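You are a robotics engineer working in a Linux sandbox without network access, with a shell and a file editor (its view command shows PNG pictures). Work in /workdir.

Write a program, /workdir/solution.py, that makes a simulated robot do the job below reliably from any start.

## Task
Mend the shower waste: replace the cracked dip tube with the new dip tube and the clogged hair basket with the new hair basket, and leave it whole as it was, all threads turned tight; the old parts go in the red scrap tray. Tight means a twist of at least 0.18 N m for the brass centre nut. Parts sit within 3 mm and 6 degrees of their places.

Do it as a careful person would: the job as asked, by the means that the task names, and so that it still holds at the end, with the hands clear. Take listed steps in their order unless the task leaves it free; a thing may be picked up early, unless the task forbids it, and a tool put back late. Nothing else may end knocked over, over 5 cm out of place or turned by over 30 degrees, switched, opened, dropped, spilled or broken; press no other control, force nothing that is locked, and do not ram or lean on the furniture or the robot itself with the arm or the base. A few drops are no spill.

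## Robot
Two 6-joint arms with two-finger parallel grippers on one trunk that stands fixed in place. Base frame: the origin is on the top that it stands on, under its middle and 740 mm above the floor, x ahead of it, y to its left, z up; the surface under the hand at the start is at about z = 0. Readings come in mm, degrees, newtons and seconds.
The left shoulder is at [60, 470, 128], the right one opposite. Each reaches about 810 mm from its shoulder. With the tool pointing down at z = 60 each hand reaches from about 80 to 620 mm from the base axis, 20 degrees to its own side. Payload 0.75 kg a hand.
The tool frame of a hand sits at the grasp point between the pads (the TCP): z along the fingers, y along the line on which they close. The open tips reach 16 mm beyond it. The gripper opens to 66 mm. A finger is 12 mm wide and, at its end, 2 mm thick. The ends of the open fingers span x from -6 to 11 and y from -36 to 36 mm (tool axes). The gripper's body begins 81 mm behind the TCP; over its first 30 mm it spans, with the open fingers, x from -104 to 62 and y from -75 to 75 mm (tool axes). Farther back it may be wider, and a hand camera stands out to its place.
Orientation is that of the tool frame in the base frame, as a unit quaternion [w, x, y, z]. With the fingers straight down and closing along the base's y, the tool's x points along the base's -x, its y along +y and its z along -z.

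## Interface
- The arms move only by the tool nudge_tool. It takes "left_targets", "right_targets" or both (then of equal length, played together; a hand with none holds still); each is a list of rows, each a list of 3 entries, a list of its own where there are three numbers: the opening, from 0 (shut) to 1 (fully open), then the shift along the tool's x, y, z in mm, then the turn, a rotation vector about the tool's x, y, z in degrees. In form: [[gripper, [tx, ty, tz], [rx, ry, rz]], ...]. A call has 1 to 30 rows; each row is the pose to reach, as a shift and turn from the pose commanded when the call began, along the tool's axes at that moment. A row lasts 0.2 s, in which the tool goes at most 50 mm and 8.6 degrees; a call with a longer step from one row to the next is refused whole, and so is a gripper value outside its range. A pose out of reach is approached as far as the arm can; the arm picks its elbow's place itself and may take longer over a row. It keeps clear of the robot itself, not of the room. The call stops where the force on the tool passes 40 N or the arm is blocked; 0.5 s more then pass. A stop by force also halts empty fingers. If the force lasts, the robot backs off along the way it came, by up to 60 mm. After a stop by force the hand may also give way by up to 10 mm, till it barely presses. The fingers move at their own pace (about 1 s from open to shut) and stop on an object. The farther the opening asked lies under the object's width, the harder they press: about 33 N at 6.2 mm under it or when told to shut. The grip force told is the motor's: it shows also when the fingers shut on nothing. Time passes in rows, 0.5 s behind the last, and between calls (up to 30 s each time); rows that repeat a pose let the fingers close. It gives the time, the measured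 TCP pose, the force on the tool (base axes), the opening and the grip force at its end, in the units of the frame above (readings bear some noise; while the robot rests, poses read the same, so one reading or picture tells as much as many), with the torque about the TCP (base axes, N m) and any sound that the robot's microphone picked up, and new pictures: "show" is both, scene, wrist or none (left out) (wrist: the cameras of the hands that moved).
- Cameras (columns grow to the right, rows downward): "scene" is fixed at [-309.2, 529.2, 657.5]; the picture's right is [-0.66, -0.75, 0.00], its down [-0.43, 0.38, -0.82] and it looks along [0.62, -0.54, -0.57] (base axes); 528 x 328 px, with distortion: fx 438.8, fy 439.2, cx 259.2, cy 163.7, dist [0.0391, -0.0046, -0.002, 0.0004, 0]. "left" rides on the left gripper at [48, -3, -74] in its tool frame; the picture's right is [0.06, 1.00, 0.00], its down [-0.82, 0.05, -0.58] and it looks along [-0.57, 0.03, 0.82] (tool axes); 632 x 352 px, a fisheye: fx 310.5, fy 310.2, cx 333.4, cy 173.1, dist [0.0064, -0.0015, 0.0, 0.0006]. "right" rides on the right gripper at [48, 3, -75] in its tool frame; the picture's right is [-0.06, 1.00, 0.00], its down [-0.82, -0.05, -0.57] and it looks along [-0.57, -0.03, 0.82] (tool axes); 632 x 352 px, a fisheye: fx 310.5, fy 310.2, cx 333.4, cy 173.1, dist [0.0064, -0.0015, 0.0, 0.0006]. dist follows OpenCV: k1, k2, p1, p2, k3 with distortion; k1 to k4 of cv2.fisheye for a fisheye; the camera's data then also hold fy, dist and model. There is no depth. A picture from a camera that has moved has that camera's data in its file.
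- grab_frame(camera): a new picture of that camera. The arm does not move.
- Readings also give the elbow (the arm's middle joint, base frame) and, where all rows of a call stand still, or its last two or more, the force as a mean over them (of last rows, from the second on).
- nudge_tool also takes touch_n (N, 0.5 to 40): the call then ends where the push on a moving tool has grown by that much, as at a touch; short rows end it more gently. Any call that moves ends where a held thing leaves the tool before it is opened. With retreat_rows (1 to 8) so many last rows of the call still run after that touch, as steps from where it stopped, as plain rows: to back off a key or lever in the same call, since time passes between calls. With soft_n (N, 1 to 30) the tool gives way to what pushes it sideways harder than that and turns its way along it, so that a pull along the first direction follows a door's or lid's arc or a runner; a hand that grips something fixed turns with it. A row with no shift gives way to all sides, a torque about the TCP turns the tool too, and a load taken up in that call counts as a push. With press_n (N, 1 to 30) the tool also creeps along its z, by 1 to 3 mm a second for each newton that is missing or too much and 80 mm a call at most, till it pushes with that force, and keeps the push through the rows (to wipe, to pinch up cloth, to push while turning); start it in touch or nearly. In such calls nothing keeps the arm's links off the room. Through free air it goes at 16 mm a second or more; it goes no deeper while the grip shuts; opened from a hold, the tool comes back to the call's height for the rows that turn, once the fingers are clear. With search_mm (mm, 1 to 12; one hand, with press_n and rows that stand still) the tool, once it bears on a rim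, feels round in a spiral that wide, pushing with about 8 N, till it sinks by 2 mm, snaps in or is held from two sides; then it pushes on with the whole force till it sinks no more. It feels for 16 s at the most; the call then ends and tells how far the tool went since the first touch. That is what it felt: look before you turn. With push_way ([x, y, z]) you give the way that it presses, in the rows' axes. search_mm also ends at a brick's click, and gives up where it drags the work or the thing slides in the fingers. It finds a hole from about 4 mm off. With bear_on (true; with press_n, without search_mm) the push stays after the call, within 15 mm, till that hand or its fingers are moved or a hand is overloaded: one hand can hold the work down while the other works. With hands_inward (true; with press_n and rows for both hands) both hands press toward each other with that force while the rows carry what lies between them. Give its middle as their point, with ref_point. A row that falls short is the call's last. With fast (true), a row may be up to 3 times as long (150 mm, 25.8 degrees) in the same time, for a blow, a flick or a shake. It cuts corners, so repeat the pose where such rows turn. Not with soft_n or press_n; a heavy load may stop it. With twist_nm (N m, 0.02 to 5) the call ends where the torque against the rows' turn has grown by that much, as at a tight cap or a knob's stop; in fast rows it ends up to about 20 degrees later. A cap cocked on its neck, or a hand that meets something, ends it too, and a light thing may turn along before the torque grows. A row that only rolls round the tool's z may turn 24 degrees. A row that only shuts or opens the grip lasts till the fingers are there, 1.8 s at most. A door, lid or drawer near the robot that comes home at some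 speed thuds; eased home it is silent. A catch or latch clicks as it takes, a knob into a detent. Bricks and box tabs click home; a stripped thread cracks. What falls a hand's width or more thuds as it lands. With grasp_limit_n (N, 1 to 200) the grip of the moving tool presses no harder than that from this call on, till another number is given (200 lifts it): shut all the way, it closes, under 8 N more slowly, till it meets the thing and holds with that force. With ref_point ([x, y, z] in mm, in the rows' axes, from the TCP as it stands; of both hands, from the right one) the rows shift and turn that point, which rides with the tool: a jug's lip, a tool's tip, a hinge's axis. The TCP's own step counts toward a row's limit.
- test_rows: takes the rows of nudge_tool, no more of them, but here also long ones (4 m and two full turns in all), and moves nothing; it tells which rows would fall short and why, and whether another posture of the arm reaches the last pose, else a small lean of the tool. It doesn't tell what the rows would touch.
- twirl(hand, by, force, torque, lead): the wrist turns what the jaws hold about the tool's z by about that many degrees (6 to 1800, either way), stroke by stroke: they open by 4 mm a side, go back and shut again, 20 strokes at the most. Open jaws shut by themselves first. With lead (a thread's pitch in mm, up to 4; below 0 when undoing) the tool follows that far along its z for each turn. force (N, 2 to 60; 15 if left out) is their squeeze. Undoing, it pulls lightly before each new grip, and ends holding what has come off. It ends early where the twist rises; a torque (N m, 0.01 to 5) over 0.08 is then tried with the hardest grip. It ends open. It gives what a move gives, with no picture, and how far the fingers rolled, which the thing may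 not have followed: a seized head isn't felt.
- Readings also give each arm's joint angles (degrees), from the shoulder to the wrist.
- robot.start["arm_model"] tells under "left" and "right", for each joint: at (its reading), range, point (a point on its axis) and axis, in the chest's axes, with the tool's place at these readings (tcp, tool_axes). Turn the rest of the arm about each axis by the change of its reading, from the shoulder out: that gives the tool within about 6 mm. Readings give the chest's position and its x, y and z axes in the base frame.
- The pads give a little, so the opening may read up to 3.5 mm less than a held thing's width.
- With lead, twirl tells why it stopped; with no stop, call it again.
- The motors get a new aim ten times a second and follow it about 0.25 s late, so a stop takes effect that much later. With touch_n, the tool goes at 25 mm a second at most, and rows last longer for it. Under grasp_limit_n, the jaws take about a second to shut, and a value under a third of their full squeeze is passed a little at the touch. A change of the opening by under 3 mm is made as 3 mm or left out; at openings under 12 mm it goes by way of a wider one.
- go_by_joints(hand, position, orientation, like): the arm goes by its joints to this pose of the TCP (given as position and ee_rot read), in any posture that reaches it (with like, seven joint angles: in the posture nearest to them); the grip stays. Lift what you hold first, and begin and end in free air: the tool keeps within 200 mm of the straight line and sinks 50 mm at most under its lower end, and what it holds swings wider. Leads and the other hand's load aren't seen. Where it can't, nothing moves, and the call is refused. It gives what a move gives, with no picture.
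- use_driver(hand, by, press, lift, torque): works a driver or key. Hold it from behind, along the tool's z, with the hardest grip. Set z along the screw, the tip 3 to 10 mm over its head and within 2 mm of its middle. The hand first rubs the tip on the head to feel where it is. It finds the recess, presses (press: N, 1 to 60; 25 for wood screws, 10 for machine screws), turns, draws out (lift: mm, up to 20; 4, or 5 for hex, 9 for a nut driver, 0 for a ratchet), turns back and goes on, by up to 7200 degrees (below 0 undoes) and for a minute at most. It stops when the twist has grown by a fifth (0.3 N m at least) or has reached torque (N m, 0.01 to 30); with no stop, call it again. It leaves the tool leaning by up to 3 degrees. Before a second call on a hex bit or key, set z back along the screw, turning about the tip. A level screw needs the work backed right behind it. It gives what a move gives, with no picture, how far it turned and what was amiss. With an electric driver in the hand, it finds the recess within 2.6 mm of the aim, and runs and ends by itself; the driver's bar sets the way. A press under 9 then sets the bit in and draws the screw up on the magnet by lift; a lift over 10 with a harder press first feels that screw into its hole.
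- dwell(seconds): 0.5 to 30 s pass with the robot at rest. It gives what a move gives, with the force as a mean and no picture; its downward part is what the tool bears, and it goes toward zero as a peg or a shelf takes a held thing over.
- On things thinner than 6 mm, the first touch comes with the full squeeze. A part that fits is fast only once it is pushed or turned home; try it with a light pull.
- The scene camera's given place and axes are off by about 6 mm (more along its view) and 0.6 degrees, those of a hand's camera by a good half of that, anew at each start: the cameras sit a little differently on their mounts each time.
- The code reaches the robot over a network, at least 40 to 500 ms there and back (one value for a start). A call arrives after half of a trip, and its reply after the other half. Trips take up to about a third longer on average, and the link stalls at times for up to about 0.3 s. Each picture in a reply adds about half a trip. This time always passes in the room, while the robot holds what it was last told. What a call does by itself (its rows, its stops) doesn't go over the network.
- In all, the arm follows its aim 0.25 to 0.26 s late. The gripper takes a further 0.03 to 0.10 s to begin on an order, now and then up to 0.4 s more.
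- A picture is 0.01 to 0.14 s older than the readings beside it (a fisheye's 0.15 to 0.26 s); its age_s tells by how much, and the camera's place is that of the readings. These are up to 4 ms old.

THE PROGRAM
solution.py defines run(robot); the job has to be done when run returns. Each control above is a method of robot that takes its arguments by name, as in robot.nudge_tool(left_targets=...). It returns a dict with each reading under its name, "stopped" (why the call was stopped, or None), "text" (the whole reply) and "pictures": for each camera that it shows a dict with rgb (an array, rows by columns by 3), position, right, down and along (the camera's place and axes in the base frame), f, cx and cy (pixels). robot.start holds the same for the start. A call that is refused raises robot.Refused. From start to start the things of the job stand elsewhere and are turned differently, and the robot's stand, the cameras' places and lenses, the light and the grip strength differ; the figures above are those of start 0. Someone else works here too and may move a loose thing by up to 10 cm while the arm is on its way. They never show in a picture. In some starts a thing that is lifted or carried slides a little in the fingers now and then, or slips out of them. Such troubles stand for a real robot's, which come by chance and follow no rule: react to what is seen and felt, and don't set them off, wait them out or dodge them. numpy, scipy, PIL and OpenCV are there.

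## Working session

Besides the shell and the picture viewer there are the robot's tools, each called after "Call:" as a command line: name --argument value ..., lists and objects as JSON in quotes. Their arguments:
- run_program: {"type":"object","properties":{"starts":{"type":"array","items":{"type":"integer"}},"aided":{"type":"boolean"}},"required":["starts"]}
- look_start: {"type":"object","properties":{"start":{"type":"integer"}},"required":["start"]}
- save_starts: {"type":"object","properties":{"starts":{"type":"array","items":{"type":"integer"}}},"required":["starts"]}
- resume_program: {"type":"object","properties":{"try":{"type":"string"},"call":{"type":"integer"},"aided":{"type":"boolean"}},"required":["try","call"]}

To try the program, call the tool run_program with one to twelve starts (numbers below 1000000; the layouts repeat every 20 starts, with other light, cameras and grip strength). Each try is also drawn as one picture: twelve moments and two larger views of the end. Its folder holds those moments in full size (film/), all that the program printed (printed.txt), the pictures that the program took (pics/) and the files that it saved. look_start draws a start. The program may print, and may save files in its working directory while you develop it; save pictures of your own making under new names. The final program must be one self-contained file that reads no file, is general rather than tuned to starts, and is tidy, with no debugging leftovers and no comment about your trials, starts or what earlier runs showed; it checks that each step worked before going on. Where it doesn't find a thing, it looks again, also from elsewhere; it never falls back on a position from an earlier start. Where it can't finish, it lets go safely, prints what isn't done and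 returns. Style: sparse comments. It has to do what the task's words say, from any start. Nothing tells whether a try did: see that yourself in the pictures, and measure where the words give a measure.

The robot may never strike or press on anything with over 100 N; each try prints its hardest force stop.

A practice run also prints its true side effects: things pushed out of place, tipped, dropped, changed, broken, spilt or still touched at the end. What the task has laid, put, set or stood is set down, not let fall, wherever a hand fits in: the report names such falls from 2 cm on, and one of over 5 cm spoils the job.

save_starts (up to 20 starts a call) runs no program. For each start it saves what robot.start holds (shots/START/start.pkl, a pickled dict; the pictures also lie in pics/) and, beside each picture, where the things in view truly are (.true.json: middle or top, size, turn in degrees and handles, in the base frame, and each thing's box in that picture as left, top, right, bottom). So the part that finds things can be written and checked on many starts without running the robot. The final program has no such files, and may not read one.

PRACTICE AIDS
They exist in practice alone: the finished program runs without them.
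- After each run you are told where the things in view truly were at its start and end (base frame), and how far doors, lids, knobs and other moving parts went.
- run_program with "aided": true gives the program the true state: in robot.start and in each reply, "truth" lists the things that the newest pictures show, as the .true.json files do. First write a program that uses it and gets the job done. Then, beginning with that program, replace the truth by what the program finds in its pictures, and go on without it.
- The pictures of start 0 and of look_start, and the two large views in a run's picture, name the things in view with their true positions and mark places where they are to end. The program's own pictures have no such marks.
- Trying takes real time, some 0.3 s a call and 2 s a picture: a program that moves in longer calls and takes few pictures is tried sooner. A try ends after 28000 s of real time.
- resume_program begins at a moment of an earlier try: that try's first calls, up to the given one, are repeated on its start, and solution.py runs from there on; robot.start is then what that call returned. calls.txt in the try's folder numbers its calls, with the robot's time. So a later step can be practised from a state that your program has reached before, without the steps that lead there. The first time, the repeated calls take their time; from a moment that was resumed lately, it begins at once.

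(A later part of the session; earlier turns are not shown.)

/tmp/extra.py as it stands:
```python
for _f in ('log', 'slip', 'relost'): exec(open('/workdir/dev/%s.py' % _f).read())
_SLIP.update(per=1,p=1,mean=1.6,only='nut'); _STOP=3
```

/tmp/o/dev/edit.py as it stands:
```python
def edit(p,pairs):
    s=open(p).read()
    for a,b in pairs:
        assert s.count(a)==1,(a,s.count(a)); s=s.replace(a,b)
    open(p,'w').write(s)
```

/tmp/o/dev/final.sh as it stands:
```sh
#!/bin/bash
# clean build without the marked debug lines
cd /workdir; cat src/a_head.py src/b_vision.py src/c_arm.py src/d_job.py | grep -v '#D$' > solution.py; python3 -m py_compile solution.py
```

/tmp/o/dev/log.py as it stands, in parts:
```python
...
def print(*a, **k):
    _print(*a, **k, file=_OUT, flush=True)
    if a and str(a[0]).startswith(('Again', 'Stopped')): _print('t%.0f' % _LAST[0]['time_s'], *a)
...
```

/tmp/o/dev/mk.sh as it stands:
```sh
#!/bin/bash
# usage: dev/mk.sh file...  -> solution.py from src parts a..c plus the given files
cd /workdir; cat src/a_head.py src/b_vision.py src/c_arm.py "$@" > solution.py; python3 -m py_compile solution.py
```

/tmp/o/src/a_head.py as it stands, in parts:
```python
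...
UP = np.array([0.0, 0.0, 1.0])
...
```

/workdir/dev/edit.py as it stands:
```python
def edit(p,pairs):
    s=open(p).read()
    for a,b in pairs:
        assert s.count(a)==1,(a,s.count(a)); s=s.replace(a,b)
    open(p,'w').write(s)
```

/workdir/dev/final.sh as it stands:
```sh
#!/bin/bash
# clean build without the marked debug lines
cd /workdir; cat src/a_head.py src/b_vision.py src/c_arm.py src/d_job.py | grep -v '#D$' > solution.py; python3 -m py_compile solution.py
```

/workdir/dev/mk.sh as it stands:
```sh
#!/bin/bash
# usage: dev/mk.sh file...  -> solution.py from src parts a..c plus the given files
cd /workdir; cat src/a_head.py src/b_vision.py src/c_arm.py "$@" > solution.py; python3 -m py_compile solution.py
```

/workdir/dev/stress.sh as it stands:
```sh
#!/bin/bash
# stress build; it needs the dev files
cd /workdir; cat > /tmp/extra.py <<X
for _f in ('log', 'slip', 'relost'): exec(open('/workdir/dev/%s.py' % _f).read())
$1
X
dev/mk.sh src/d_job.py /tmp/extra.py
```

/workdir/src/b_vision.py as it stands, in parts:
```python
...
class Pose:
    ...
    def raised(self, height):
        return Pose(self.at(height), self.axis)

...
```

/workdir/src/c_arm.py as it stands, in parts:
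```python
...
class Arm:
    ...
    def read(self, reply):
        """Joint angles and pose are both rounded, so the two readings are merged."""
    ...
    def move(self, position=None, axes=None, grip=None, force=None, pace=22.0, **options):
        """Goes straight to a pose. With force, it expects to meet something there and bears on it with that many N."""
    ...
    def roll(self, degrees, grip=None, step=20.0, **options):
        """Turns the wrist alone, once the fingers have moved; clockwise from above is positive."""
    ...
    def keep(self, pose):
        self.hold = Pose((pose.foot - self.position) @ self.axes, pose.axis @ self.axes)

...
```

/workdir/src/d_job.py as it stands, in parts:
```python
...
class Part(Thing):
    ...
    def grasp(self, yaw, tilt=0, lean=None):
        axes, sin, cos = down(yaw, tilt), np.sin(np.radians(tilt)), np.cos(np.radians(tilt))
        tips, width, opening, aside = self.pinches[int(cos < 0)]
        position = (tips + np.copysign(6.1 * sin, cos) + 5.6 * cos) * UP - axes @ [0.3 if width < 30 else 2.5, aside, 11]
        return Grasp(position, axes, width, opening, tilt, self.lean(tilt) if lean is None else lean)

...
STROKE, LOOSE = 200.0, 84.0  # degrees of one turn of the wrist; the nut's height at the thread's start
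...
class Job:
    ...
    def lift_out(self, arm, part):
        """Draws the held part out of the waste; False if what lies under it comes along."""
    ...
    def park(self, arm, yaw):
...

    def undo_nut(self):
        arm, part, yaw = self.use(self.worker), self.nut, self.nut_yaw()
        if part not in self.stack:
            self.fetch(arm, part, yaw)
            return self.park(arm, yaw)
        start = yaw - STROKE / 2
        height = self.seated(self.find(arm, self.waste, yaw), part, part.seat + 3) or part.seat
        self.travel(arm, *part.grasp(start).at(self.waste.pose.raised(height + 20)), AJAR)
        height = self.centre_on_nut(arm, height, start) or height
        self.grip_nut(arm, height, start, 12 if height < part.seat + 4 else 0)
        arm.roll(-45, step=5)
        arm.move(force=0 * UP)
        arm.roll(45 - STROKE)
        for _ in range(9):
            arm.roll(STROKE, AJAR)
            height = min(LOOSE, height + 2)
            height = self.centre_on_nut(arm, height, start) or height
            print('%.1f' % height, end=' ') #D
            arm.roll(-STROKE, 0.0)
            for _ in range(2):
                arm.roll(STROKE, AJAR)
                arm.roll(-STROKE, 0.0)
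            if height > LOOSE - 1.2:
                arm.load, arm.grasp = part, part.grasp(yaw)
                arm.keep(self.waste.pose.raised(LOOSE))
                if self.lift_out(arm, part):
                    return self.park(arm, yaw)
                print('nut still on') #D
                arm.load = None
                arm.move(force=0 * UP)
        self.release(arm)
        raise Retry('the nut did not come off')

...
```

```bash
cd /workdir && cat src/c_arm.py; cat dev/log.py dev/slip.py dev/relost.py dev/ls.py
```

```text
JOINTS = [0, 1, 3, 4, 5, 6]
STIFFNESS = np.array([0.75, 4.6, 4.0, 0.17, 0.65, 0.18])  # N m per degree
SAG = np.array([0.0, -1.1, -0.38, 0.0, -0.05, 0.0])
SPARE = np.array([10, 10, 20, 10, 10, 10])
REACH, HAND = 580.0, 200.0  # shoulder to wrist with the elbow still bent; wrist to TCP


@lru_cache
def hand_points(width):
    """Points on the fingers and on the underside of the gripper's body, in the tool frame."""
    z = np.linspace(16.6, -45, 18)
    back, front, thick = (np.interp(z, [-45, -32, -12, 16.6], v) for v in ([-15, -11, -7, -2], [27, 25, 17, 8.6], [42, 14, 7, 1.5]))
    half = np.vstack([np.column_stack([x, width / 2 + y, z]) for x in (back, front) for y in (thick, 0 * z)]
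                     + [np.mgrid[-104:67:17, 0:76:25, -81:-80].reshape(3, -1).T])
    return np.vstack([half, half * [1, -1, 1]])


def upheld(position, axes, steepest):
    """Whether the tool tilts by no more than that, with its body above the trays' walls."""
    return angle(axes[:, 2], -UP) <= steepest and min((position + axes @ [x, 0, -81])[2] for x in (-104, 66)) > 33


class Trouble(Exception):
    """The job cannot go on."""


class Retry(Exception):
    """The step has to be begun again."""


class Lost(Exception):
    """Names an arm and a part that is not where that arm should have it."""


class Arm:
    """One arm, in calibrated poses. Its joints stick, so their aims lead them by the play that friction leaves."""

    def __init__(self, robot, name):
        self.robot, self.name = robot, name
        model, chest = robot.start['arm_model'][name], np.array(robot.start['chest position'])
        self.zero, self.ranges = np.array(model['at'])[JOINTS], np.array(model['range'])[JOINTS]
        self.pivots = np.array(model['point'])[JOINTS] + chest
        self.spindles = np.array([unit(model['axis'][j]) for j in JOINTS])
        self.tool = chest + model['tcp'], Rotation.from_matrix(np.array(model['tool_axes']).T).as_matrix()
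        self.shoulder = self.pivots[1]
        self.side = np.sign(self.shoulder[1])
        self.offsets, self.lead, self.grip = np.zeros(6), np.zeros(6), 1.0
        self.load = self.grasp = self.hold = None
        self.read(robot.start)
        self.eye, self.gaze = camera_mount(robot.start['pictures'][name], self.position, self.axes, self.width)

    def read(self, reply):
        """Joint angles and pose are both rounded, so the two readings are merged."""
        w, x, y, z = reply[self.name + '_ee_rot']
        joints = np.array(reply[self.name + '_joint angles'])[JOINTS]
        position, axes, jacobian = self.kinematics(joints)
        error = np.r_[reply[self.name + '_position'] - position, turn_of(Rotation.from_quat([x, y, z, w]).as_matrix() @ axes.T)]
        weighted = jacobian.T * [0.2, 0.2, 0.2, 1, 1, 1]
        self.joints = joints + self.offsets + np.linalg.solve(weighted @ jacobian + np.eye(6), weighted @ error)
        self.position, self.axes, _ = self.kinematics(self.joints)
        self.width, self.reply = reply[self.name + '_width'], reply
        return reply

    def kinematics(self, joints):
        """The TCP's position and axes, and their change per degree of each joint."""
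        steps = turn(self.spindles * (joints - self.zero)[:, None])
        rotation, shift, spindles, pivots = np.eye(3), np.zeros(3), [], []
        for step, spindle, pivot in zip(steps, self.spindles, self.pivots):
            spindles.append(rotation @ spindle)
            pivots.append(rotation @ pivot + shift)
            rotation = rotation @ step
            shift = pivots[-1] - rotation @ pivot
        position = rotation @ self.tool[0] + shift
        jacobian = np.hstack([np.radians(np.cross(spindles, position - np.array(pivots))), spindles]).T
        return position, rotation @ self.tool[1], jacobian

    def solve(self, position, axes, joints):
        for _ in range(12):
            p, a, jacobian = self.kinematics(joints)
            error = np.r_[position - p, turn_of(axes @ a.T)]
            step = np.linalg.solve(jacobian.T @ jacobian + 0.01 * np.eye(6), jacobian.T @ error)
            joints = joints + step / max(1, abs(step).max() / 25)
            if abs(jacobian @ step).max() < 0.05:
                break
        return joints

    def toward(self, point):
        return bearing(point - self.shoulder)

    def reaches(self, position, axes):
        return norm(position - HAND * axes[:, 2] - self.shoulder) < REACH

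    def manages(self, position, axes):
        """Whether the joints take this pose with travel to spare."""
        joints = self.solve(position, axes, self.joints)
        spare = np.minimum(joints - self.ranges[:, 0], self.ranges[:, 1] - joints)
        return self.reaches(position, axes) and norm(self.kinematics(joints)[0] - position) < 2 and (spare > SPARE).all()

    def slant(self, position):
        """The least tilt of the fingers away from the shoulder with which the arm reaches this far."""
        return next((t for t in range(0, 40, 2) if self.reaches(position, down(self.toward(position), t))), 40)

    def move(self, position=None, axes=None, grip=None, force=None, pace=22.0, **options):
        """Goes straight to a pose. With force, it expects to meet something there and bears on it with that many N."""
        position = self.position if position is None else np.array(position, float)
        axes = self.axes if axes is None else axes
        self.grip = self.grip if grip is None else grip
        shift, twist = position - self.position, turn_of(axes @ self.axes.T)
        count = int(np.ceil(max(norm(shift) / pace, norm(twist) / 4.5))) + 2
        joints, lead, bias = self.joints, self.lead, SAG - self.offsets
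        aims = [self.kinematics(joints + bias + lead)[:2]]
        for k in range(1, count + 1):
            share = np.sin(k / count * np.pi / 2)
            place = self.position + share * shift
            before, joints = joints, self.solve(place, turn(share * twist) @ self.axes, joints)
            play = np.array([0.15, 0.0016 * norm((place - self.shoulder)[:2]), 0.37, 0.1, 0.15, 0.15])
            if force is None:
                lead = np.clip(np.clip(lead, -play, play) + 15 * play * (joints - before), -play, play)
            else:
                strain = np.degrees(self.kinematics(joints)[2][:3].T @ force) / 1000 / STIFFNESS
                goal = strain + play * np.clip(5 * (joints - self.joints + strain), -1, 1)
                lead = self.lead + share * (goal - self.lead)
            aims.append(self.kinematics(joints + bias + lead)[:2])
        start = self.joints
        reply = self.send(aims, **options)
        self.lead = joints + lead - self.joints
        if reply['stopped']:
            self.lead = np.zeros(6)
        elif force is None:
            slid = (abs(self.joints - start) > 0.2) & (lead * (self.joints - start) > 0.9 * play * abs(self.joints - start))
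            self.lead = np.clip(self.lead + 0.6 * slid * (lead - self.lead), -play - 0.2, play + 0.2)
        if self.load:
            if reply['stopped']:
                self.rest()
            if self.width < self.grasp.width - 8 or 'left the tool' in reply['text']:
                part, self.load = self.load, None
                part.pose = self.held()
                raise Lost(self, part)
        return reply

    def send(self, aims, **options):
        path = aims[:1]
        for position, axes in aims[1:]:
            p, a = path[-1]
            twist = turn_of(axes @ a.T)
            count = int(max(norm(position - p) / 45, norm(twist) / 8)) + 1
            path += [(p + (position - p) * k / count, turn(twist * k / count) @ a) for k in range(1, count + 1)]
        for first in range(0, len(path) - 1, 30):
            p, a = path[first]
            rows = [[self.grip, ((q - p) @ a).tolist(), turn_of(a.T @ b).tolist()] for q, b in path[first + 1:first + 31]]
            if self.read(self.robot.nudge_tool(**{self.name + '_targets': rows}, **options))['stopped']:
                break
        return self.reply

    def rest(self, grip=None, **options):
        """Keeps the aims as they are; the fingers may move."""
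        self.grip = self.grip if grip is None else grip
        aim = self.joints + self.lead
        self.read(self.robot.nudge_tool(**{self.name + '_targets': [[self.grip, [0, 0, 0], [0, 0, 0]]]}, **options))
        self.lead = aim - self.joints
        return self.reply

    def roll(self, degrees, grip=None, step=20.0, **options):
        """Turns the wrist alone, once the fingers have moved; clockwise from above is positive."""
        count, aim = int(np.ceil(abs(degrees) / step)), self.joints + self.lead
        self.grip = self.grip if grip is None else grip
        rows = [[self.grip, [0, 0, 0], [0, 0, degrees * k / count]] for k in range(grip is None, count + 1)]
        self.read(self.robot.nudge_tool(**{self.name + '_targets': rows}, **options))
        self.lead = np.r_[(aim - self.joints)[:5], 0] * (not self.reply['stopped'])
        return self.reply

    def twist(self):
        return self.reply[self.name + '_wrist_torque'][2]

    def settle(self, position, axes, within=1.0, height=1.5, tries=6):
        """Moves and corrects until the TCP is that near, sideways and in height."""
        for _ in range(tries):
            self.move(position, axes)
            miss = self.position - position
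            if self.reply['stopped']:
                break
            if norm(miss[:2]) < within and abs(miss[2]) < height and norm(turn_of(axes @ self.axes.T)) < 1.2:
                return True
        return False

    def lower(self, position, axes):
        """Comes down on a pose by feel; False if the tool lands on something before."""
        for _ in range(3):
            self.move(position, axes, pace=5, touch_n=12)
            if self.position[2] < position[2] + 4:
                return True
        return False

    def held(self):
        return Pose(self.position + self.axes @ self.hold.foot, self.axes @ self.hold.axis)

    def keep(self, pose):
        self.hold = Pose((pose.foot - self.position) @ self.axes, pose.axis @ self.axes)

    def placing(self, spot, yaw):
        """The tool's pose that has the held part rest on that spot, at the lean that the grasp asks for."""
        shape, axes = self.load.shape, down(yaw, self.grasp.tilt + self.grasp.lean)
        pose = Pose(0 * UP, axes @ self.grasp.axes[2])
        axes = swing(axes @ self.hold.axis, pose.axis) @ axes
        return spot - np.r_[pose.at(shape.height / 2)[:2], shape.extent(pose)[0]] - axes @ self.hold.foot, axes

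    def look(self):
        picture = self.rest(show='wrist')['pictures'][self.name]
        view = View(picture, self.position + self.axes @ self.eye, self.axes @ self.gaze)
        mask_fingers(view, self.position, self.axes, self.width)
        return view


def calibrate(arms, sightings):
    """Finds the joints' offsets from sightings (arm, joints, middle and axis in the tool frame) of the shut waste."""

    def misfit(x):
        rows = [x[:18] / np.tile([1, 1, 1, 2, 2, 2, 0.5, 0.5, 0.5], 2) * 0.6]
        for arm, joints, middle, axis in sightings:
            own = x[9 * arms.index(arm):][:9]
            position, axes, _ = arm.kinematics(joints + own[:6])
            axes = axes @ turn(own[6:])
            rows.append(np.r_[position + axes @ middle - np.r_[x[18:], 90], np.degrees(axes @ axis)[:2] * 1.5]
                        * 130 / norm(middle - arm.eye))
        return np.concatenate(rows)

    guess = np.median([arm.kinematics(q)[0] + arm.kinematics(q)[1] @ middle for arm, q, middle, _ in sightings], axis=0)
    x = least_squares(misfit, np.r_[np.zeros(18), guess[:2]], loss='soft_l1', f_scale=3).x
    x = least_squares(misfit, x, loss='cauchy', f_scale=1.5).x
    for arm, own in zip(arms, (x[:9], x[9:18])):
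        arm.offsets = arm.offsets + own[:6]
        arm.eye, arm.gaze = turn(own[6:]) @ arm.eye, turn(own[6:]) @ arm.gaze
        arm.read(arm.reply)
    return Pose(np.r_[x[18:], 0])


import pickle as _pk, time as _tm
np.set_printoptions(precision=1, suppress=True, linewidth=200)
_LOG = []
_OUT = open('dev.txt', 'w'); _print = print
def print(*a, **k):
    _print(*a, **k, file=_OUT, flush=True)
    if a and str(a[0]).startswith(('Again', 'Stopped')): _print('t%.0f' % _LAST[0]['time_s'], *a)
_look = Arm.look
def _logged(self):
    v = _look(self)
    d = self.reply
    _LOG.append(dict(t=d['time_s'], hand=self.name, picture=d['pictures'][self.name], eye=v.eye, axes=v.axes, free=np.packbits(v.free), position=self.position, tool=self.axes, width=self.width, truth=d.get('truth'), fits=[]))
    v.entry = _LOG[-1]
    return v
Arm.look = _logged
_fit = View.fit
def _fitted(self, shape, prior, *a, **k):
    p = _fit(self, shape, prior, *a, **k)
    if hasattr(self, 'entry'): self.entry['fits'].append((shape.edges, shape.solids, p.foot, p.axis, p.score, p.seen, prior.foot, self.eye, self.axes))
    return p
View.fit = _fitted
def dump():
    _pk.dump(_LOG, open('log.pkl', 'wb'))
def tr(arm, *names):
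    for t in arm.reply.get('truth', []):
        if 'centre' in t and any(n in t['name'] for n in names): print('     T', t['name'], t['centre'], 'yaw', t['yaw'], 'tilt', t['tilt'], t['foot_top_z'])
def say(arm, tag=''):
    d = arm.reply
    x = [l for l in d['text'].split('\n') if not l.startswith(('time_s', 'left_', 'right_', 'chest', 'left joints', 'right joints', 'truth'))]
    print(f"{d['time_s']:.0f} {arm.name[0]} {tag}", arm.position, 'F', d[arm.name + '_force'], 'Tz', d[arm.name + '_wrist_torque'][2], 'w', arm.width, d['stopped'] or '', *x)
def save(job, name):
    def plain(x):
        if isinstance(x, Pose): return ('Pose', x.foot, x.axis)
        if isinstance(x, (Thing, Arm)): return ('ref', next(k for k, v in vars(job).items() if v is x))
        if isinstance(x, list): return [plain(y) for y in x]
        return x
    st = {k: plain(getattr(job, k)) for k in ('stack', 'tray', 'room', 'worker', 'helper', 'filled')}
    for k, v in vars(job).items():
        if isinstance(v, Thing): st[k + '.pose'] = plain(v.pose)
    for k in ('left', 'right'):
        for a in ('offsets', 'eye', 'gaze', 'lead', 'grip', 'load', 'hold'): st[k + '.' + a] = plain(getattr(getattr(job, k), a))
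    _pk.dump((st, job.left.robot.start['arm_model']), open(name, 'wb'))
    print('[%s call %d]' % (name, _CALLS[0]))
def load(robot, path):
    st, model = _pk.load(open(path, 'rb'))
    global camera_mount
    camera_mount = lambda *a: (None, None)
    robot.start.setdefault('pictures', {}).update(left=None, right=None)
    robot.start['arm_model'] = model
    job = Job(robot)
    def rich(x):
        if isinstance(x, tuple) and isinstance(x[0], str): return Pose(*x[1:]) if x[0] == 'Pose' else getattr(job, x[1])
        return [rich(y) for y in x] if isinstance(x, list) else x
    for k, v in st.items():
        o, _, a = k.rpartition('.'); setattr(getattr(job, o) if o else job, a, rich(v))
    for a in job.arms: a.read(robot.start)
    job.restack(job.stack)
    return job
_CALLS = [-2]
_read = Arm.read
_LAST = [None]
def _counted(self, reply):
    if reply is not _LAST[0] and reply['time_s'] > 0 and reply is not getattr(self, 'reply', None):
        _CALLS[0] = max(_CALLS[0], 0) + 1
        x = [l for l in reply['text'].split('\n') if not l.startswith(('time_s', 'left_', 'right_', 'chest', 'left joints', 'right joints', 'truth', 'stops so far')) and l.strip()]
        if x: print('  !', _CALLS[0], reply['time_s'], self.name, ' | '.join(x)[:200])
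    _LAST[0] = reply
    return _read(self, reply)
Arm.read = _counted
def _trace(cls, name):
    f = getattr(cls, name)
    def g(self, *a, **k):
        tag = ' '.join(getattr(x, 'name', '') for x in a if hasattr(x, 'name'))
        print('%d t%.0f %s %s' % (_CALLS[0], _LAST[0]['time_s'], name, tag))
        return f(self, *a, **k)
    setattr(cls, name, g)
for _n in 'search examine pick_up locate take park insert hold_down open_cover undo_nut scrap fit_spare do_up_nut close_cover leave'.split():
    if hasattr(Job, _n): _trace(Job, _n)
_MOVES = []
_send = Arm.send
def _sent(self, aims, **k):
    q0 = self.joints
    r = _send(self, aims, **k)
    _MOVES.append((self.name, r['time_s'], q0, self.solve(*aims[-1], self.joints - self.offsets) + self.offsets, self.joints, self.position))
    return r
Arm.send = _sent
_dump = dump
def dump():
    _dump(); _pk.dump(_MOVES, open('moves.pkl', 'wb'))

_RESUME = None
_steps = Job.steps
def _saving(self):
    def wrap(k, f):
        def g():
            if k and not (_RESUME and k == _RESUME[1]): save(self, 's%d.pkl' % k)
            try: return f()
            finally: dump()
        return g
    return [(n, wrap(k, f)) for k, (n, f) in enumerate(_steps(self))][_RESUME[1] if _RESUME else 0:_STOP]
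Job.steps = _saving
_STOP = None
def resume(path, k):
    global _RESUME, Job
    _RESUME = path, k
    real = Job
    def fake(robot):
        global Job
        Job = real
        return load(robot, '/workdir/runs/%s/s%d.pkl' % (path, k))
    Job = fake

_leave = Job.leave
def _left(self):
    try: _leave(self)
    finally: dump()
Job.leave = _left
TRUE = {'cover': 'chrome waste cover', 'nut': 'brass centre nut', 'clogged basket': 'clogged hair basket', 'cracked tube': 'cracked dip tube', 'new tube': 'new dip tube', 'new basket': 'new hair basket'}

# forced slips
import random as _rnd
_SLIP = dict(n={}, due=None, rng=None, per=1, p=1.0, mean=5.0)
_take = Job.take
def _taken(self, arm, part, *a, **k):
    r = _take(self, arm, part, *a, **k)
    arm_slip(arm, part)
    return r
def arm_slip(arm, part):
    if _SLIP['rng'] is None: _SLIP['rng'] = _rnd.Random(int(abs(arm.position[0]) * 1000))
    n = _SLIP['n'].get(part.name, 0)
    _SLIP['due'] = None
    if part.name == _SLIP.get('only', part.name) and n < _SLIP['per'] and _SLIP['rng'].random() < _SLIP['p']:
        _SLIP.update(due=min(14, _SLIP['rng'].expovariate(1 / _SLIP['mean'])), z=arm.position[2] + (30 if part.name == 'cover' else 15), t=None)
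Job.take = _taken
_lift_out = Job.lift_out
def _lifted(self, arm, part):
    if part is self.nut: arm_slip(arm, part)
    return _lift_out(self, arm, part)
Job.lift_out = _lifted
_send2 = Arm.send
def _slipping(self, aims, **k):
    S = _SLIP
    if self.load and S['due'] is not None:
        if S['t'] is None and self.position[2] > S['z']: S['t'] = self.reply['time_s']
        if S['t'] is not None:
            row = int((S['t'] + S['due'] - self.reply['time_s']) / 0.2)
            if row < len(aims) - 1 and self.load not in _JOB[0].stack:
                row = max(row, 0); S['due'] = None
                S['n'][self.load.name] = S['n'].get(self.load.name, 0) + 1
                aims = aims[:row + 4]
                p, a = aims[0]
                rows = [[0.0 if i < row else min(1, (self.grasp.width + 12) / 66), ((q - p) @ a).tolist(), turn_of(a.T @ b).tolist()] for i, (q, b) in enumerate(aims[1:])]
                self.read(self.robot.nudge_tool(**{self.name + '_targets': (rows + rows[-1:] * 2)[:30]}))
                print('  SLIP', self.load.name, self.held().foot)
                self.move.__func__(self, self.position + 25 * UP) if False else None
                self.reply['stopped'] = 'slip'; self.forced = True
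                return self.reply
    return _send2(self, aims, **k)
Arm.send = _slipping
_move = Arm.move
def _moved(self, *a, **k):
    load = self.load
    self.forced = False
    r = _move(self, *a, **k)
    if self.forced and self.load:
        self.load = None; load.pose = self.held()
        raise Lost(self, load)
    return r
Arm.move = _moved
_rest = Arm.rest
def _rested(self, *a, **k):
    if getattr(self, 'forced', False) and self.load: self.grip = min(1, (self.grasp.width + 12) / 66)
    return _rest(self, *a, **k)
Arm.rest = _rested
_JOB = [None]
_init = Job.__init__
def _inited(self, robot):
    _init(self, robot); _JOB[0] = self
Job.__init__ = _inited
def true_of(arm, part):
    return next((t for t in arm.reply.get('truth', []) if 'centre' in t and t['name'] == TRUE[part.name]), None)
def relost(hand, name, at):
    real = Job.attempt
    def first(self, step):
        type(self).attempt = real
        arm, part = getattr(self, hand), getattr(self, name)
        part.pose = Pose(at); arm.grip = 0.6
        try: self.locate(arm, part)
        finally: dump()
        return real(self, step)
    Job.attempt = first
# usage: ls.py run t0 t1 [names...] : looks and moves in a time window
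import sys,pickle,numpy as np
np.set_printoptions(precision=1,suppress=True,linewidth=200)
r=sys.argv[1]; t0,t1=map(float,sys.argv[2:4]); names=sys.argv[4:]
L=pickle.load(open(r+'/log.pkl','rb')); M=pickle.load(open(r+'/moves.pkl','rb')); out=[]
for i,e in enumerate(L):
    if t0<=e['t']<=t1:
        s='look %d %s w%.1f '%(i,e['hand'][0],e['width'])+' | '.join('%s tilt%.1f %.2f/%.2f'%(f[2],np.degrees(np.arccos(f[3][2])),f[4],f[5]) for f in e['fits'][-3:])
        for t in e['truth'] or []:
            if 'centre' in t and any(n in t['name'] for n in names): s+='\n        T %s %s tilt %s z%s'%(t['name'],t['centre'],t['tilt'],t['foot_top_z'])
        out.append((e['t'],s))
for m in M:
    if t0<=m[1]<=t1: out.append((m[1],'  move %s %s'%(m[0][0],m[5])))
for t,s in sorted(out): print('%.0f'%t,s)
```

```bash
cd /workdir && cat runs/066_start142/printed.txt | head -80; ls runs/066_start142; wc -l runs/066_start142/dev.txt runs/066_start142/calls.txt
```

```text
t307 Again: the nut got away.
calls.txt
dev.txt
film
film.png
log.pkl
moves.pkl
pics
printed.txt
s1.pkl
s2.pkl
solution.py
  30 runs/066_start142/dev.txt
 186 runs/066_start142/calls.txt
 216 total
```

```bash
cd /workdir && cat runs/066_start142/dev.txt; python3 dev/ls.py runs/066_start142 280 480 body nut | cut -c1-190; sed -n 120,186p runs/066_start142/calls.txt | cut -c1-160
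```

```text
survey 0.68 [4, 5]
[s1.pkl call 42]
42 t89 open_cover 
46 t98 hold_down left
ledge 58.3 75.2
ledge 61.1 75.2
62 t121 take right cover
pull 6 [-0.1 -0.   0.1] [1.8 1.3 0.1]
  ! 72 134.2 right heard: pop
pull 10 [1.5 2.  8.7] [1.8 1.3 0.2]
76 t145 park right
spot [  68. -200.    0.] 106.39998 [  0.  40. -40.  80. -80.]
[s2.pkl call 85]
85 t160 undo_nut 
77.3 79.4 81.5 83.7 lift [ 0.1  0.2 11.2] [-2.6 -1.4  0. ]
137 t275 park right
spot [ 164. -164.    0.] 95.15039 [  0.  40. -40.  80. -80.]
  SLIP nut [ 310.2 -130.7  109.7]
139 t277 locate right nut
142 t280 search right nut
144 t284 examine right nut
examined 0.78 (array([ 343.4, -122.7,   90.8]), 1)
     T brass centre nut [344.0, -122.0, 91.0] yaw -9.0 tilt 0 [84.0, 98.0]
Again: the nut got away.
[s2.pkl call 150]
150 t307 undo_nut 
84.3 lift [-0.   0.7 10.2] [-0.8  1.2 -0.1]
176 t361 park right
spot [ 164. -164.    0.] 95.15039 [  0.  40. -40.  80. -80.]
184 t377 leave 
280   move r [ 308.1 -132.2  168.4]
284   move r [ 275.1 -181.   232.1]
284 look 35 r w66.0 [378.9 -79.2   2.6] tilt0.1 0.35/1.00
        T shower waste body [353.0, -118.0, 45.0] tilt 0 z[0.0, 89.0]
        T brass centre nut [344.0, -122.0, 91.0] tilt 0 z[84.0, 98.0]
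295   move r [ 323.6 -120.8  152.4]
296 look 36 r w66.0 [ 343.8 -122.9   83.4] tilt0.5 0.77/1.00 | [ 343.8 -122.9   83.4] tilt0.4 0.77/1.00 | [ 343.8 -122.9   83.4] tilt0.5 0.78/1.00
        T shower waste body [353.0, -118.0, 45.0] tilt 0 z[0.0, 89.0]
        T brass centre nut [344.0, -122.0, 91.0] tilt 0 z[84.0, 98.0]
302   move r [ 346.7 -141.1  152.7]
303 look 37 r w66.0 [ 343.3 -122.7   83.8] tilt0.8 0.80/1.00 | [ 343.3 -122.7   83.8] tilt0.9 0.79/1.00 | [ 343.3 -122.7   83.8] tilt0.9 0.79/1.00
        T shower waste body [353.0, -118.0, 45.0] tilt 0 z[0.0, 89.0]
        T brass centre nut [344.0, -122.0, 91.0] tilt 0 z[84.0, 98.0]
306   move r [ 329.  -138.4  151.9]
307 look 38 r w66.0 [ 343.7 -122.7   83.5] tilt0.4 0.78/1.00 | [ 343.6 -122.6   83.6] tilt0.3 0.76/1.00 | [ 343.6 -122.6   83.5] tilt0.3 0.76/1.00
        T shower waste body [353.0, -118.0, 45.0] tilt 0 z[0.0, 89.0]
        T brass centre nut [344.0, -122.0, 91.0] tilt 0 z[84.0, 98.0]
316   move r [ 331.5 -125.8  134.9]
317 look 39 r w66.0 [ 343.6 -122.8   -0.4] tilt0.0 0.83/0.58 | [ 343.5 -123.    83.7] tilt0.6 0.75/1.00
        T shower waste body [353.0, -118.0, 45.0] tilt 0 z[0.0, 89.0]
        T brass centre nut [344.0, -122.0, 91.0] tilt 0 z[84.0, 98.0]
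323   move r [ 343.3 -123.2  139.3]
324   move r [ 343.8 -122.7  123.9]
325 look 40 r w37.9 [ 343.6 -123.4   -0.3] tilt0.0 0.85/0.42 | [ 343.6 -122.9   83.9] tilt0.2 0.78/1.00
        T shower waste body [353.0, -118.0, 45.0] tilt 0 z[0.0, 89.0]
        T brass centre nut [344.0, -122.0, 91.0] tilt 0 z[84.0, 98.0]
326   move r [ 343.5 -124.3  103.7]
327   move r [ 343.5 -124.3  103.4]
329 look 41 r w37.9 [ 343.6 -123.4   -0.3] tilt0.0 0.84/0.40 | [ 343.6 -122.9   83.8] tilt0.6 0.78/1.00
        T shower waste body [353.0, -118.0, 45.0] tilt 0 z[0.0, 89.0]
        T brass centre nut [344.0, -122.0, 91.0] tilt 0 z[84.0, 98.0]
331   move r [ 343.8 -124.3  103.5]
334   move r [ 344.7 -124.7  103.7]
340 look 42 r w38.4 [ 343.6 -124.8   -0.3] tilt0.0 0.84/0.41 | [ 343.6 -124.4   84. ] tilt0.3 0.76/1.00
        T shower waste body [335.0, -130.0, 45.0] tilt 0 z[0.0, 89.0]
        T brass centre nut [344.0, -124.0, 91.0] tilt 0 z[84.0, 98.0]
342   move r [ 343.5 -125.2  101.9]
343   move r [ 343.8 -125.1  102.9]
359   move r [ 344.1 -124.1  116.6]
360 look 43 r w25.2 [ 343.8 -123.2   94.2] tilt0.6 0.72/0.67 | [ 342.8 -123.6   -0.4] tilt0.1 0.83/0.36
        T shower waste body [338.0, -132.0, 45.0] tilt 0 z[0.0, 89.0]
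        T brass centre nut [344.0, -122.0, 101.0] tilt 1 z[94.0, 108.0]
361   move r [ 344.1 -125.1  130.9]
367   move r [ 162.7 -164.4  131. ]
368   move r [ 164.  -165.1   84.3]
369 look 44 r w25.2 [ 165.2 -164.9   60.7] tilt0.4 0.74/0.67
        T shower waste body [338.0, -132.0, 45.0] tilt 0 z[0.0, 89.0]
        T brass centre nut [165.0, -163.0, 68.0] tilt 1 z[61.0, 75.0]
372   move r [ 163.9 -164.6   30.1]
374   move r [ 162.4 -165.3   22.8]
375   move r [ 162.4 -165.2   22.9]
377   move r [ 162.4 -165.7   57.4]
379   move r [ 163.1 -164.9  139.7]
381   move r [ 150.1 -319.3  221.7]
120 232.7 s nudge_tool
121 234.1 s nudge_tool
122 237.3 s nudge_tool
123 241.1 s nudge_tool
124 244.2 s nudge_tool
125 247.6 s nudge_tool
126 250.5 s nudge_tool
127 253.6 s nudge_tool
128 254.3 s nudge_tool
129 255.7 s nudge_tool
130 258.7 s nudge_tool
131 262.5 s nudge_tool
132 265.6 s nudge_tool
133 268.7 s nudge_tool
134 271.6 s nudge_tool
135 272.8 s nudge_tool
136 273.6 s nudge_tool
137 275.1 s nudge_tool
138 276.6 s nudge_tool
139 277.4 s nudge_tool
140 278.4 s nudge_tool
141 279.1 s nudge_tool
142 280.5 s nudge_tool
143 283.7 s nudge_tool
144 284.5 s nudge_tool
145 294.9 s nudge_tool
146 295.7 s nudge_tool
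147 301.7 s nudge_tool
148 302.6 s nudge_tool
149 306.2 s nudge_tool
150 306.9 s nudge_tool
151 316.2 s nudge_tool
152 317.0 s nudge_tool
153 322.8 s nudge_tool
154 323.9 s nudge_tool
155 324.7 s nudge_tool
156 326.0 s nudge_tool
157 327.0 s nudge_tool
158 327.9 s nudge_tool
159 328.7 s nudge_tool
160 329.9 s nudge_tool
161 330.8 s nudge_tool
162 333.2 s nudge_tool
163 334.1 s nudge_tool
164 336.3 s nudge_tool
165 339.4 s nudge_tool
166 340.1 s nudge_tool
167 341.5 s nudge_tool
168 342.7 s nudge_tool
169 345.8 s nudge_tool
170 348.7 s nudge_tool
171 351.7 s nudge_tool
172 354.6 s nudge_tool
173 357.7 s nudge_tool
174 358.9 s nudge_tool
175 359.6 s nudge_tool
176 361.0 s nudge_tool
177 366.6 s nudge_tool
178 368.2 s nudge_tool
179 368.9 s nudge_tool
180 372.5 s nudge_tool
181 373.7 s nudge_tool
182 374.6 s nudge_tool
183 375.6 s nudge_tool
184 376.9 s nudge_tool
185 378.8 s nudge_tool
186 381.3 s nudge_tool
```

```bash
cd /workdir && cp -r src old/src_066 && python3 - <<'E'
exec(open('dev/edit.py').read())
edit('src/d_job.py',[
("""    def undo_nut(self):
""","""    def lift_nut(self, arm, yaw):
        \"\"\"Parks the gripped nut; False if it is still on its thread.\"\"\"
        arm.load, arm.grasp = self.nut, self.nut.grasp(yaw)
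        arm.keep(self.waste.pose.raised(LOOSE))
        if self.lift_out(arm, self.nut):
            self.park(arm, yaw)
            return True
        print('nut still on') #D
        arm.load = None
        arm.move(force=0 * UP)
        return False

    def undo_nut(self):
"""),
("""        arm.roll(-45, step=5)
""","""        if height > LOOSE - 1.2 and self.lift_nut(arm, yaw):
            return
        arm.roll(-45, step=5)
"""),
("""            if height > LOOSE - 1.2:
                arm.load, arm.grasp = part, part.grasp(yaw)
                arm.keep(self.waste.pose.raised(LOOSE))
                if self.lift_out(arm, part):
                    return self.park(arm, yaw)
                print('nut still on') #D
                arm.load = None
                arm.move(force=0 * UP)
""","""            if height > LOOSE - 1.2 and self.lift_nut(arm, yaw):
                return
"""),
])
E
dev/stress.sh "_SLIP.update(p=0); relost('right','nut',[310,-130,109]); resume('066_start142', 2); _STOP=3"; cat runs/066_start148/dev.txt
```

```text
survey 0.71 [5, 5]
[s1.pkl call 42]
42 t93 open_cover 
46 t102 hold_down left
ledge 60.5 75.5
57 t121 take right cover
pull 6 [-0.1  0.2  0.2] [0.  0.2 0. ]
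  ! 67 134.8 right heard: pop
pull 10 [ 1.1  3.2 10.1] [-0.   0.3  0. ]
71 t145 park right
spot [  68. -200.    0.] 103.98758 [  0.  40. -40.  80. -80.]
[s2.pkl call 80]
80 t161 undo_nut 
77.3 79.5 81.6 83.7 lift [-0.4  0.4 11.9] [ 0.6 -0.3  0.3]
132 t278 park right
spot [ 148. -136.    0.] 102.26358 [  0.  40. -40.  80. -80.]
  SLIP nut [255.7 -71.3 110.4]
134 t280 locate right nut
137 t284 search right nut
139 t287 examine right nut
examined 0.77 (array([281.9, -59.4,  92.1]), 1)
     T brass centre nut [285.0, -57.0, 91.0] yaw 0.0 tilt 0 [84.0, 98.0]
Again: the nut got away.
[s2.pkl call 145]
145 t311 undo_nut 
84.2 lift [ 0.3  0.  13.1] [ 0.1 -4.2  0.6]
171 t366 park right
spot [ 148. -136.    0.] 102.26358 [  0.  40. -40.  80. -80.]
179 t382 leave 
```

Call:
resume_program --try "066_start142" --call 139 --aided true

```text
start 142: the program ran to its end; ended at 355 s after 35 calls; force stops 0; side effects: none; picture: runs/067_start142/film.png
truly, at the start (base frame, mm): shower waste body middle [354.0, -116.0, 45.0], turned -70.0 degrees; new dip tube middle [362.0, 187.0, 29.0], turned -21.0 degrees; new hair basket middle [250.0, 154.0, 19.0], turned -1.0 degrees; chrome waste cover middle [344.0, -120.0, 90.0], turned -70.0 degrees; cracked dip tube middle [344.0, -120.0, 42.0], turned -70.0 degrees; red scrap tray top [288.0, -349.0, 4.0], turned -87.0 degrees; red scrap tray middle [288.0, -349.0, 14.0], turned -87.0 degrees; waste spares tray middle [302.0, 144.0, 19.0], turned -88.0 degrees; shower waste leaflet middle [570.0, -100.0, 133.0], turned -90.0 degrees
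truly, at the end (base frame, mm): shower waste body middle [351.0, -122.0, 45.0], turned -69.0 degrees; new dip tube middle [362.0, 187.0, 29.0], turned -21.0 degrees; new hair basket middle [250.0, 154.0, 19.0], turned -1.0 degrees; brass centre nut middle [163.0, -162.0, 7.0], turned 91.0 degrees; chrome waste cover middle [67.0, -199.0, 23.0], turned -71.0 degrees; cracked dip tube middle [341.0, -125.0, 42.0], turned -69.0 degrees; clogged hair basket middle [341.0, -125.0, 60.0], turned -69.0 degrees; red scrap tray top [288.0, -349.0, 4.0], turned -87.0 degrees; red scrap tray middle [288.0, -349.0, 14.0], turned -87.0 degrees; waste spares tray middle [302.0, 144.0, 19.0], turned -88.0 degrees; thread tape reel middle [462.0, 457.0, 23.0], turned -90.0 degrees; thread tape reel middle [460.0, 460.0, 8.0], turned -90.0 degrees
```

```bash
cd /workdir && cat runs/067_start142/dev.txt; dev/stress.sh "_SLIP.update(p=0); relost('right','nut',[255,-71,110]); resume('066_start148', 2); _STOP=3"
```

```text
1 t277 locate right nut
4 t280 search right nut
6 t284 examine right nut
examined 0.78 (array([ 343.5, -122.6,   90.8]), 1)
     T brass centre nut [344.0, -122.0, 91.0] yaw -9.0 tilt 0 [84.0, 98.0]
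12 t306 undo_nut 
lift [-0.3 -0.1 12.2] [-2.4 -3.4  0. ]
26 t335 park right
spot [ 164. -164.    0.] 95.15039 [  0.  40. -40. -80.]
34 t351 leave 
```

Call:
resume_program --try "066_start148" --call 134 --aided true

```text
start 148: the program ran to its end; ended at 360 s after 37 calls; force stops 0; side effects: none; picture: runs/068_start148/film.png
truly, at the start (base frame, mm): shower waste body middle [295.0, -52.0, 45.0], turned -59.0 degrees; new dip tube middle [256.0, 255.0, 28.0], turned 85.0 degrees; new hair basket middle [267.0, 127.0, 19.0], turned 37.0 degrees; chrome waste cover middle [286.0, -57.0, 90.0], turned -59.0 degrees; red scrap tray top [278.0, -327.0, 4.0], turned -68.0 degrees; waste spares tray middle [255.0, 191.0, 19.0], turned -82.0 degrees; red scrap tray middle [278.0, -327.0, 14.0], turned -68.0 degrees; shower waste leaflet middle [573.0, -72.0, 133.0], turned -88.0 degrees
truly, at the end (base frame, mm): shower waste body middle [291.0, -55.0, 45.0], turned -57.0 degrees; new dip tube middle [256.0, 255.0, 28.0], turned 85.0 degrees; new hair basket middle [267.0, 127.0, 19.0], turned 37.0 degrees; brass centre nut middle [149.0, -137.0, 7.0], turned 98.0 degrees; chrome waste cover middle [70.0, -201.0, 23.0], turned -59.0 degrees; cracked dip tube middle [283.0, -60.0, 42.0], turned -57.0 degrees; clogged hair basket middle [283.0, -60.0, 60.0], turned -57.0 degrees; red scrap tray top [278.0, -327.0, 4.0], turned -68.0 degrees; red scrap tray middle [278.0, -327.0, 14.0], turned -68.0 degrees; waste spares tray middle [255.0, 191.0, 19.0], turned -82.0 degrees; thread tape reel middle [462.0, 507.0, 23.0], turned -90.0 degrees; thread tape reel middle [460.0, 510.0, 8.0], turned -90.0 degrees
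```

```bash
cd /workdir && dev/stress.sh "_SLIP.update(p=0)"
```

```text
(no output)
```

Call:
run_program --starts '[142,233]' --aided true

```text
start 142: the program ran to its end; ended at 746 s after 444 calls; force stops 0; side effects: none; picture: runs/069_start142/film.png
truly, at the start (base frame, mm): shower waste body middle [354.0, -116.0, 45.0], turned -70.0 degrees; new dip tube middle [362.0, 187.0, 29.0], turned -21.0 degrees; new hair basket middle [250.0, 154.0, 19.0], turned -1.0 degrees; chrome waste cover middle [344.0, -120.0, 90.0], turned -70.0 degrees; cracked dip tube middle [344.0, -120.0, 42.0], turned -70.0 degrees; red scrap tray top [288.0, -349.0, 4.0], turned -87.0 degrees; red scrap tray middle [288.0, -349.0, 14.0], turned -87.0 degrees; waste spares tray middle [302.0, 144.0, 19.0], turned -88.0 degrees; shower waste leaflet middle [570.0, -100.0, 133.0], turned -90.0 degrees
truly, at the end (base frame, mm): shower waste body middle [351.0, -119.0, 45.0], turned -71.0 degrees; new dip tube middle [342.0, -123.0, 42.0], turned -43.0 degrees; new hair basket middle [342.0, -122.0, 60.0], turned -8.0 degrees; brass centre nut middle [342.0, -123.0, 82.0], turned -62.0 degrees; chrome waste cover middle [342.0, -123.0, 90.0], turned -71.0 degrees; cracked dip tube middle [336.0, -344.0, 28.0], turned -97.0 degrees; clogged hair basket middle [238.0, -349.0, 19.0], turned -87.0 degrees; red scrap tray top [288.0, -349.0, 4.0], turned -87.0 degrees; red scrap tray middle [288.0, -349.0, 14.0], turned -87.0 degrees; waste spares tray middle [302.0, 144.0, 19.0], turned -88.0 degrees; thread tape reel middle [462.0, 457.0, 23.0], turned -90.0 degrees; thread tape reel middle [460.0, 460.0, 8.0], turned -90.0 degrees

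start 233: the program ran to its end; ended at 988 s after 504 calls; force stops 0; side effects: none; picture: runs/069_start233/film.png
truly, at the start (base frame, mm): shower waste body middle [348.0, 12.0, 45.0], turned -106.0 degrees; new dip tube middle [361.0, 246.0, 30.0], turned -91.0 degrees; new hair basket middle [246.0, 228.0, 21.0], turned -91.0 degrees; chrome waste cover middle [338.0, 15.0, 90.0], turned -106.0 degrees; clogged hair basket middle [338.0, 15.0, 60.0], turned -106.0 degrees; red scrap tray top [271.0, -235.0, 4.0], turned -83.0 degrees; waste spares tray middle [317.0, 267.0, 19.0], turned -91.0 degrees; red scrap tray middle [271.0, -235.0, 14.0], turned -83.0 degrees; shower waste leaflet middle [571.0, 3.0, 133.0], turned -90.0 degrees
truly, at the end (base frame, mm): shower waste body middle [345.0, 14.0, 45.0], turned -108.0 degrees; new dip tube middle [336.0, 18.0, 42.0], turned -115.0 degrees; new hair basket middle [335.0, 18.0, 60.0], turned -104.0 degrees; chrome waste cover middle [335.0, 17.0, 90.0], turned -109.0 degrees; cracked dip tube middle [332.0, -231.0, 28.0], turned -33.0 degrees; clogged hair basket middle [201.0, -231.0, 19.0], turned -107.0 degrees; red scrap tray top [271.0, -236.0, 4.0], turned -83.0 degrees; red scrap tray middle [271.0, -236.0, 14.0], turned -83.0 degrees; waste spares tray middle [317.0, 267.0, 19.0], turned -91.0 degrees; tap grease tub middle [480.0, -510.0, 20.0], turned -110.0 degrees
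t426 Again: the cracked tube got away.
t506 Again: the cracked tube got away.
```

```bash
cd /workdir && sed -n '/scrap cracked/,/fit_spare/p' runs/069_start233/dev.txt | cut -c1-200 | head -70; dev/final.sh; grep -n "DEBUG\|TRUE\|#D\| tr(" solution.py; wc -l solution.py; cp solution.py old/final_070.py; cp -r src old/src_070
```

```text
168 t363 scrap cracked tube
170 t369 take right cracked tube
lift [ 0.2  0.3 12. ] [-0.   0.2  0.1]
tray (array([ 268., -240.,    4.]), np.float64(6.0)) (array([ 280., -236.,    4.]), np.float64(6.0))
  ! 184 394.6 right heard: thud | stopped in row 8 (right hand): the held thing left the tool; the commanded pose is now the measured one
185 t396 locate right cracked tube
188 t399 search right cracked tube
190 t402 examine right cracked tube
examined 0.75 (array([ 246.8, -211.6,   26.5]), 1)
     T cracked dip tube [247.0, -210.0, 28.0] yaw -14.0 tilt 0 [4.0, 52.0]
Again: the cracked tube got away.
[s4.pkl call 201]
201 t426 scrap cracked tube
201 t426 pick_up right cracked tube
grip  cost -17.9 yaw 0 slope 0 lean 0 width 47 tool 1 room 15.3
203 t452 take right cracked tube
  ! 214 472.2 right stopped in row 3 (right hand): the held thing left the tool; the commanded pose is now the measured one
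215 t473 locate right cracked tube
218 t477 search right cracked tube
221 t482 examine right cracked tube
examined 0.75 (array([ 242.5, -204.3,   26.4]), 1)
     T cracked dip tube [242.0, -202.0, 28.0] yaw -22.0 tilt 0 [4.0, 52.0]
Again: the cracked tube got away.
[s4.pkl call 232]
232 t506 scrap cracked tube
232 t506 pick_up right cracked tube
grip  cost -17.9 yaw -0 slope 0 lean 0 width 47 tool 1 room 20.8
234 t532 take right cracked tube
tray (array([ 280., -236.,    4.]), np.float64(6.0)) (array([ 284., -236.,    4.]), np.float64(6.0))
[s5.pkl call 259]
259 t577 fit_spare new tube
1477 solution.py
```

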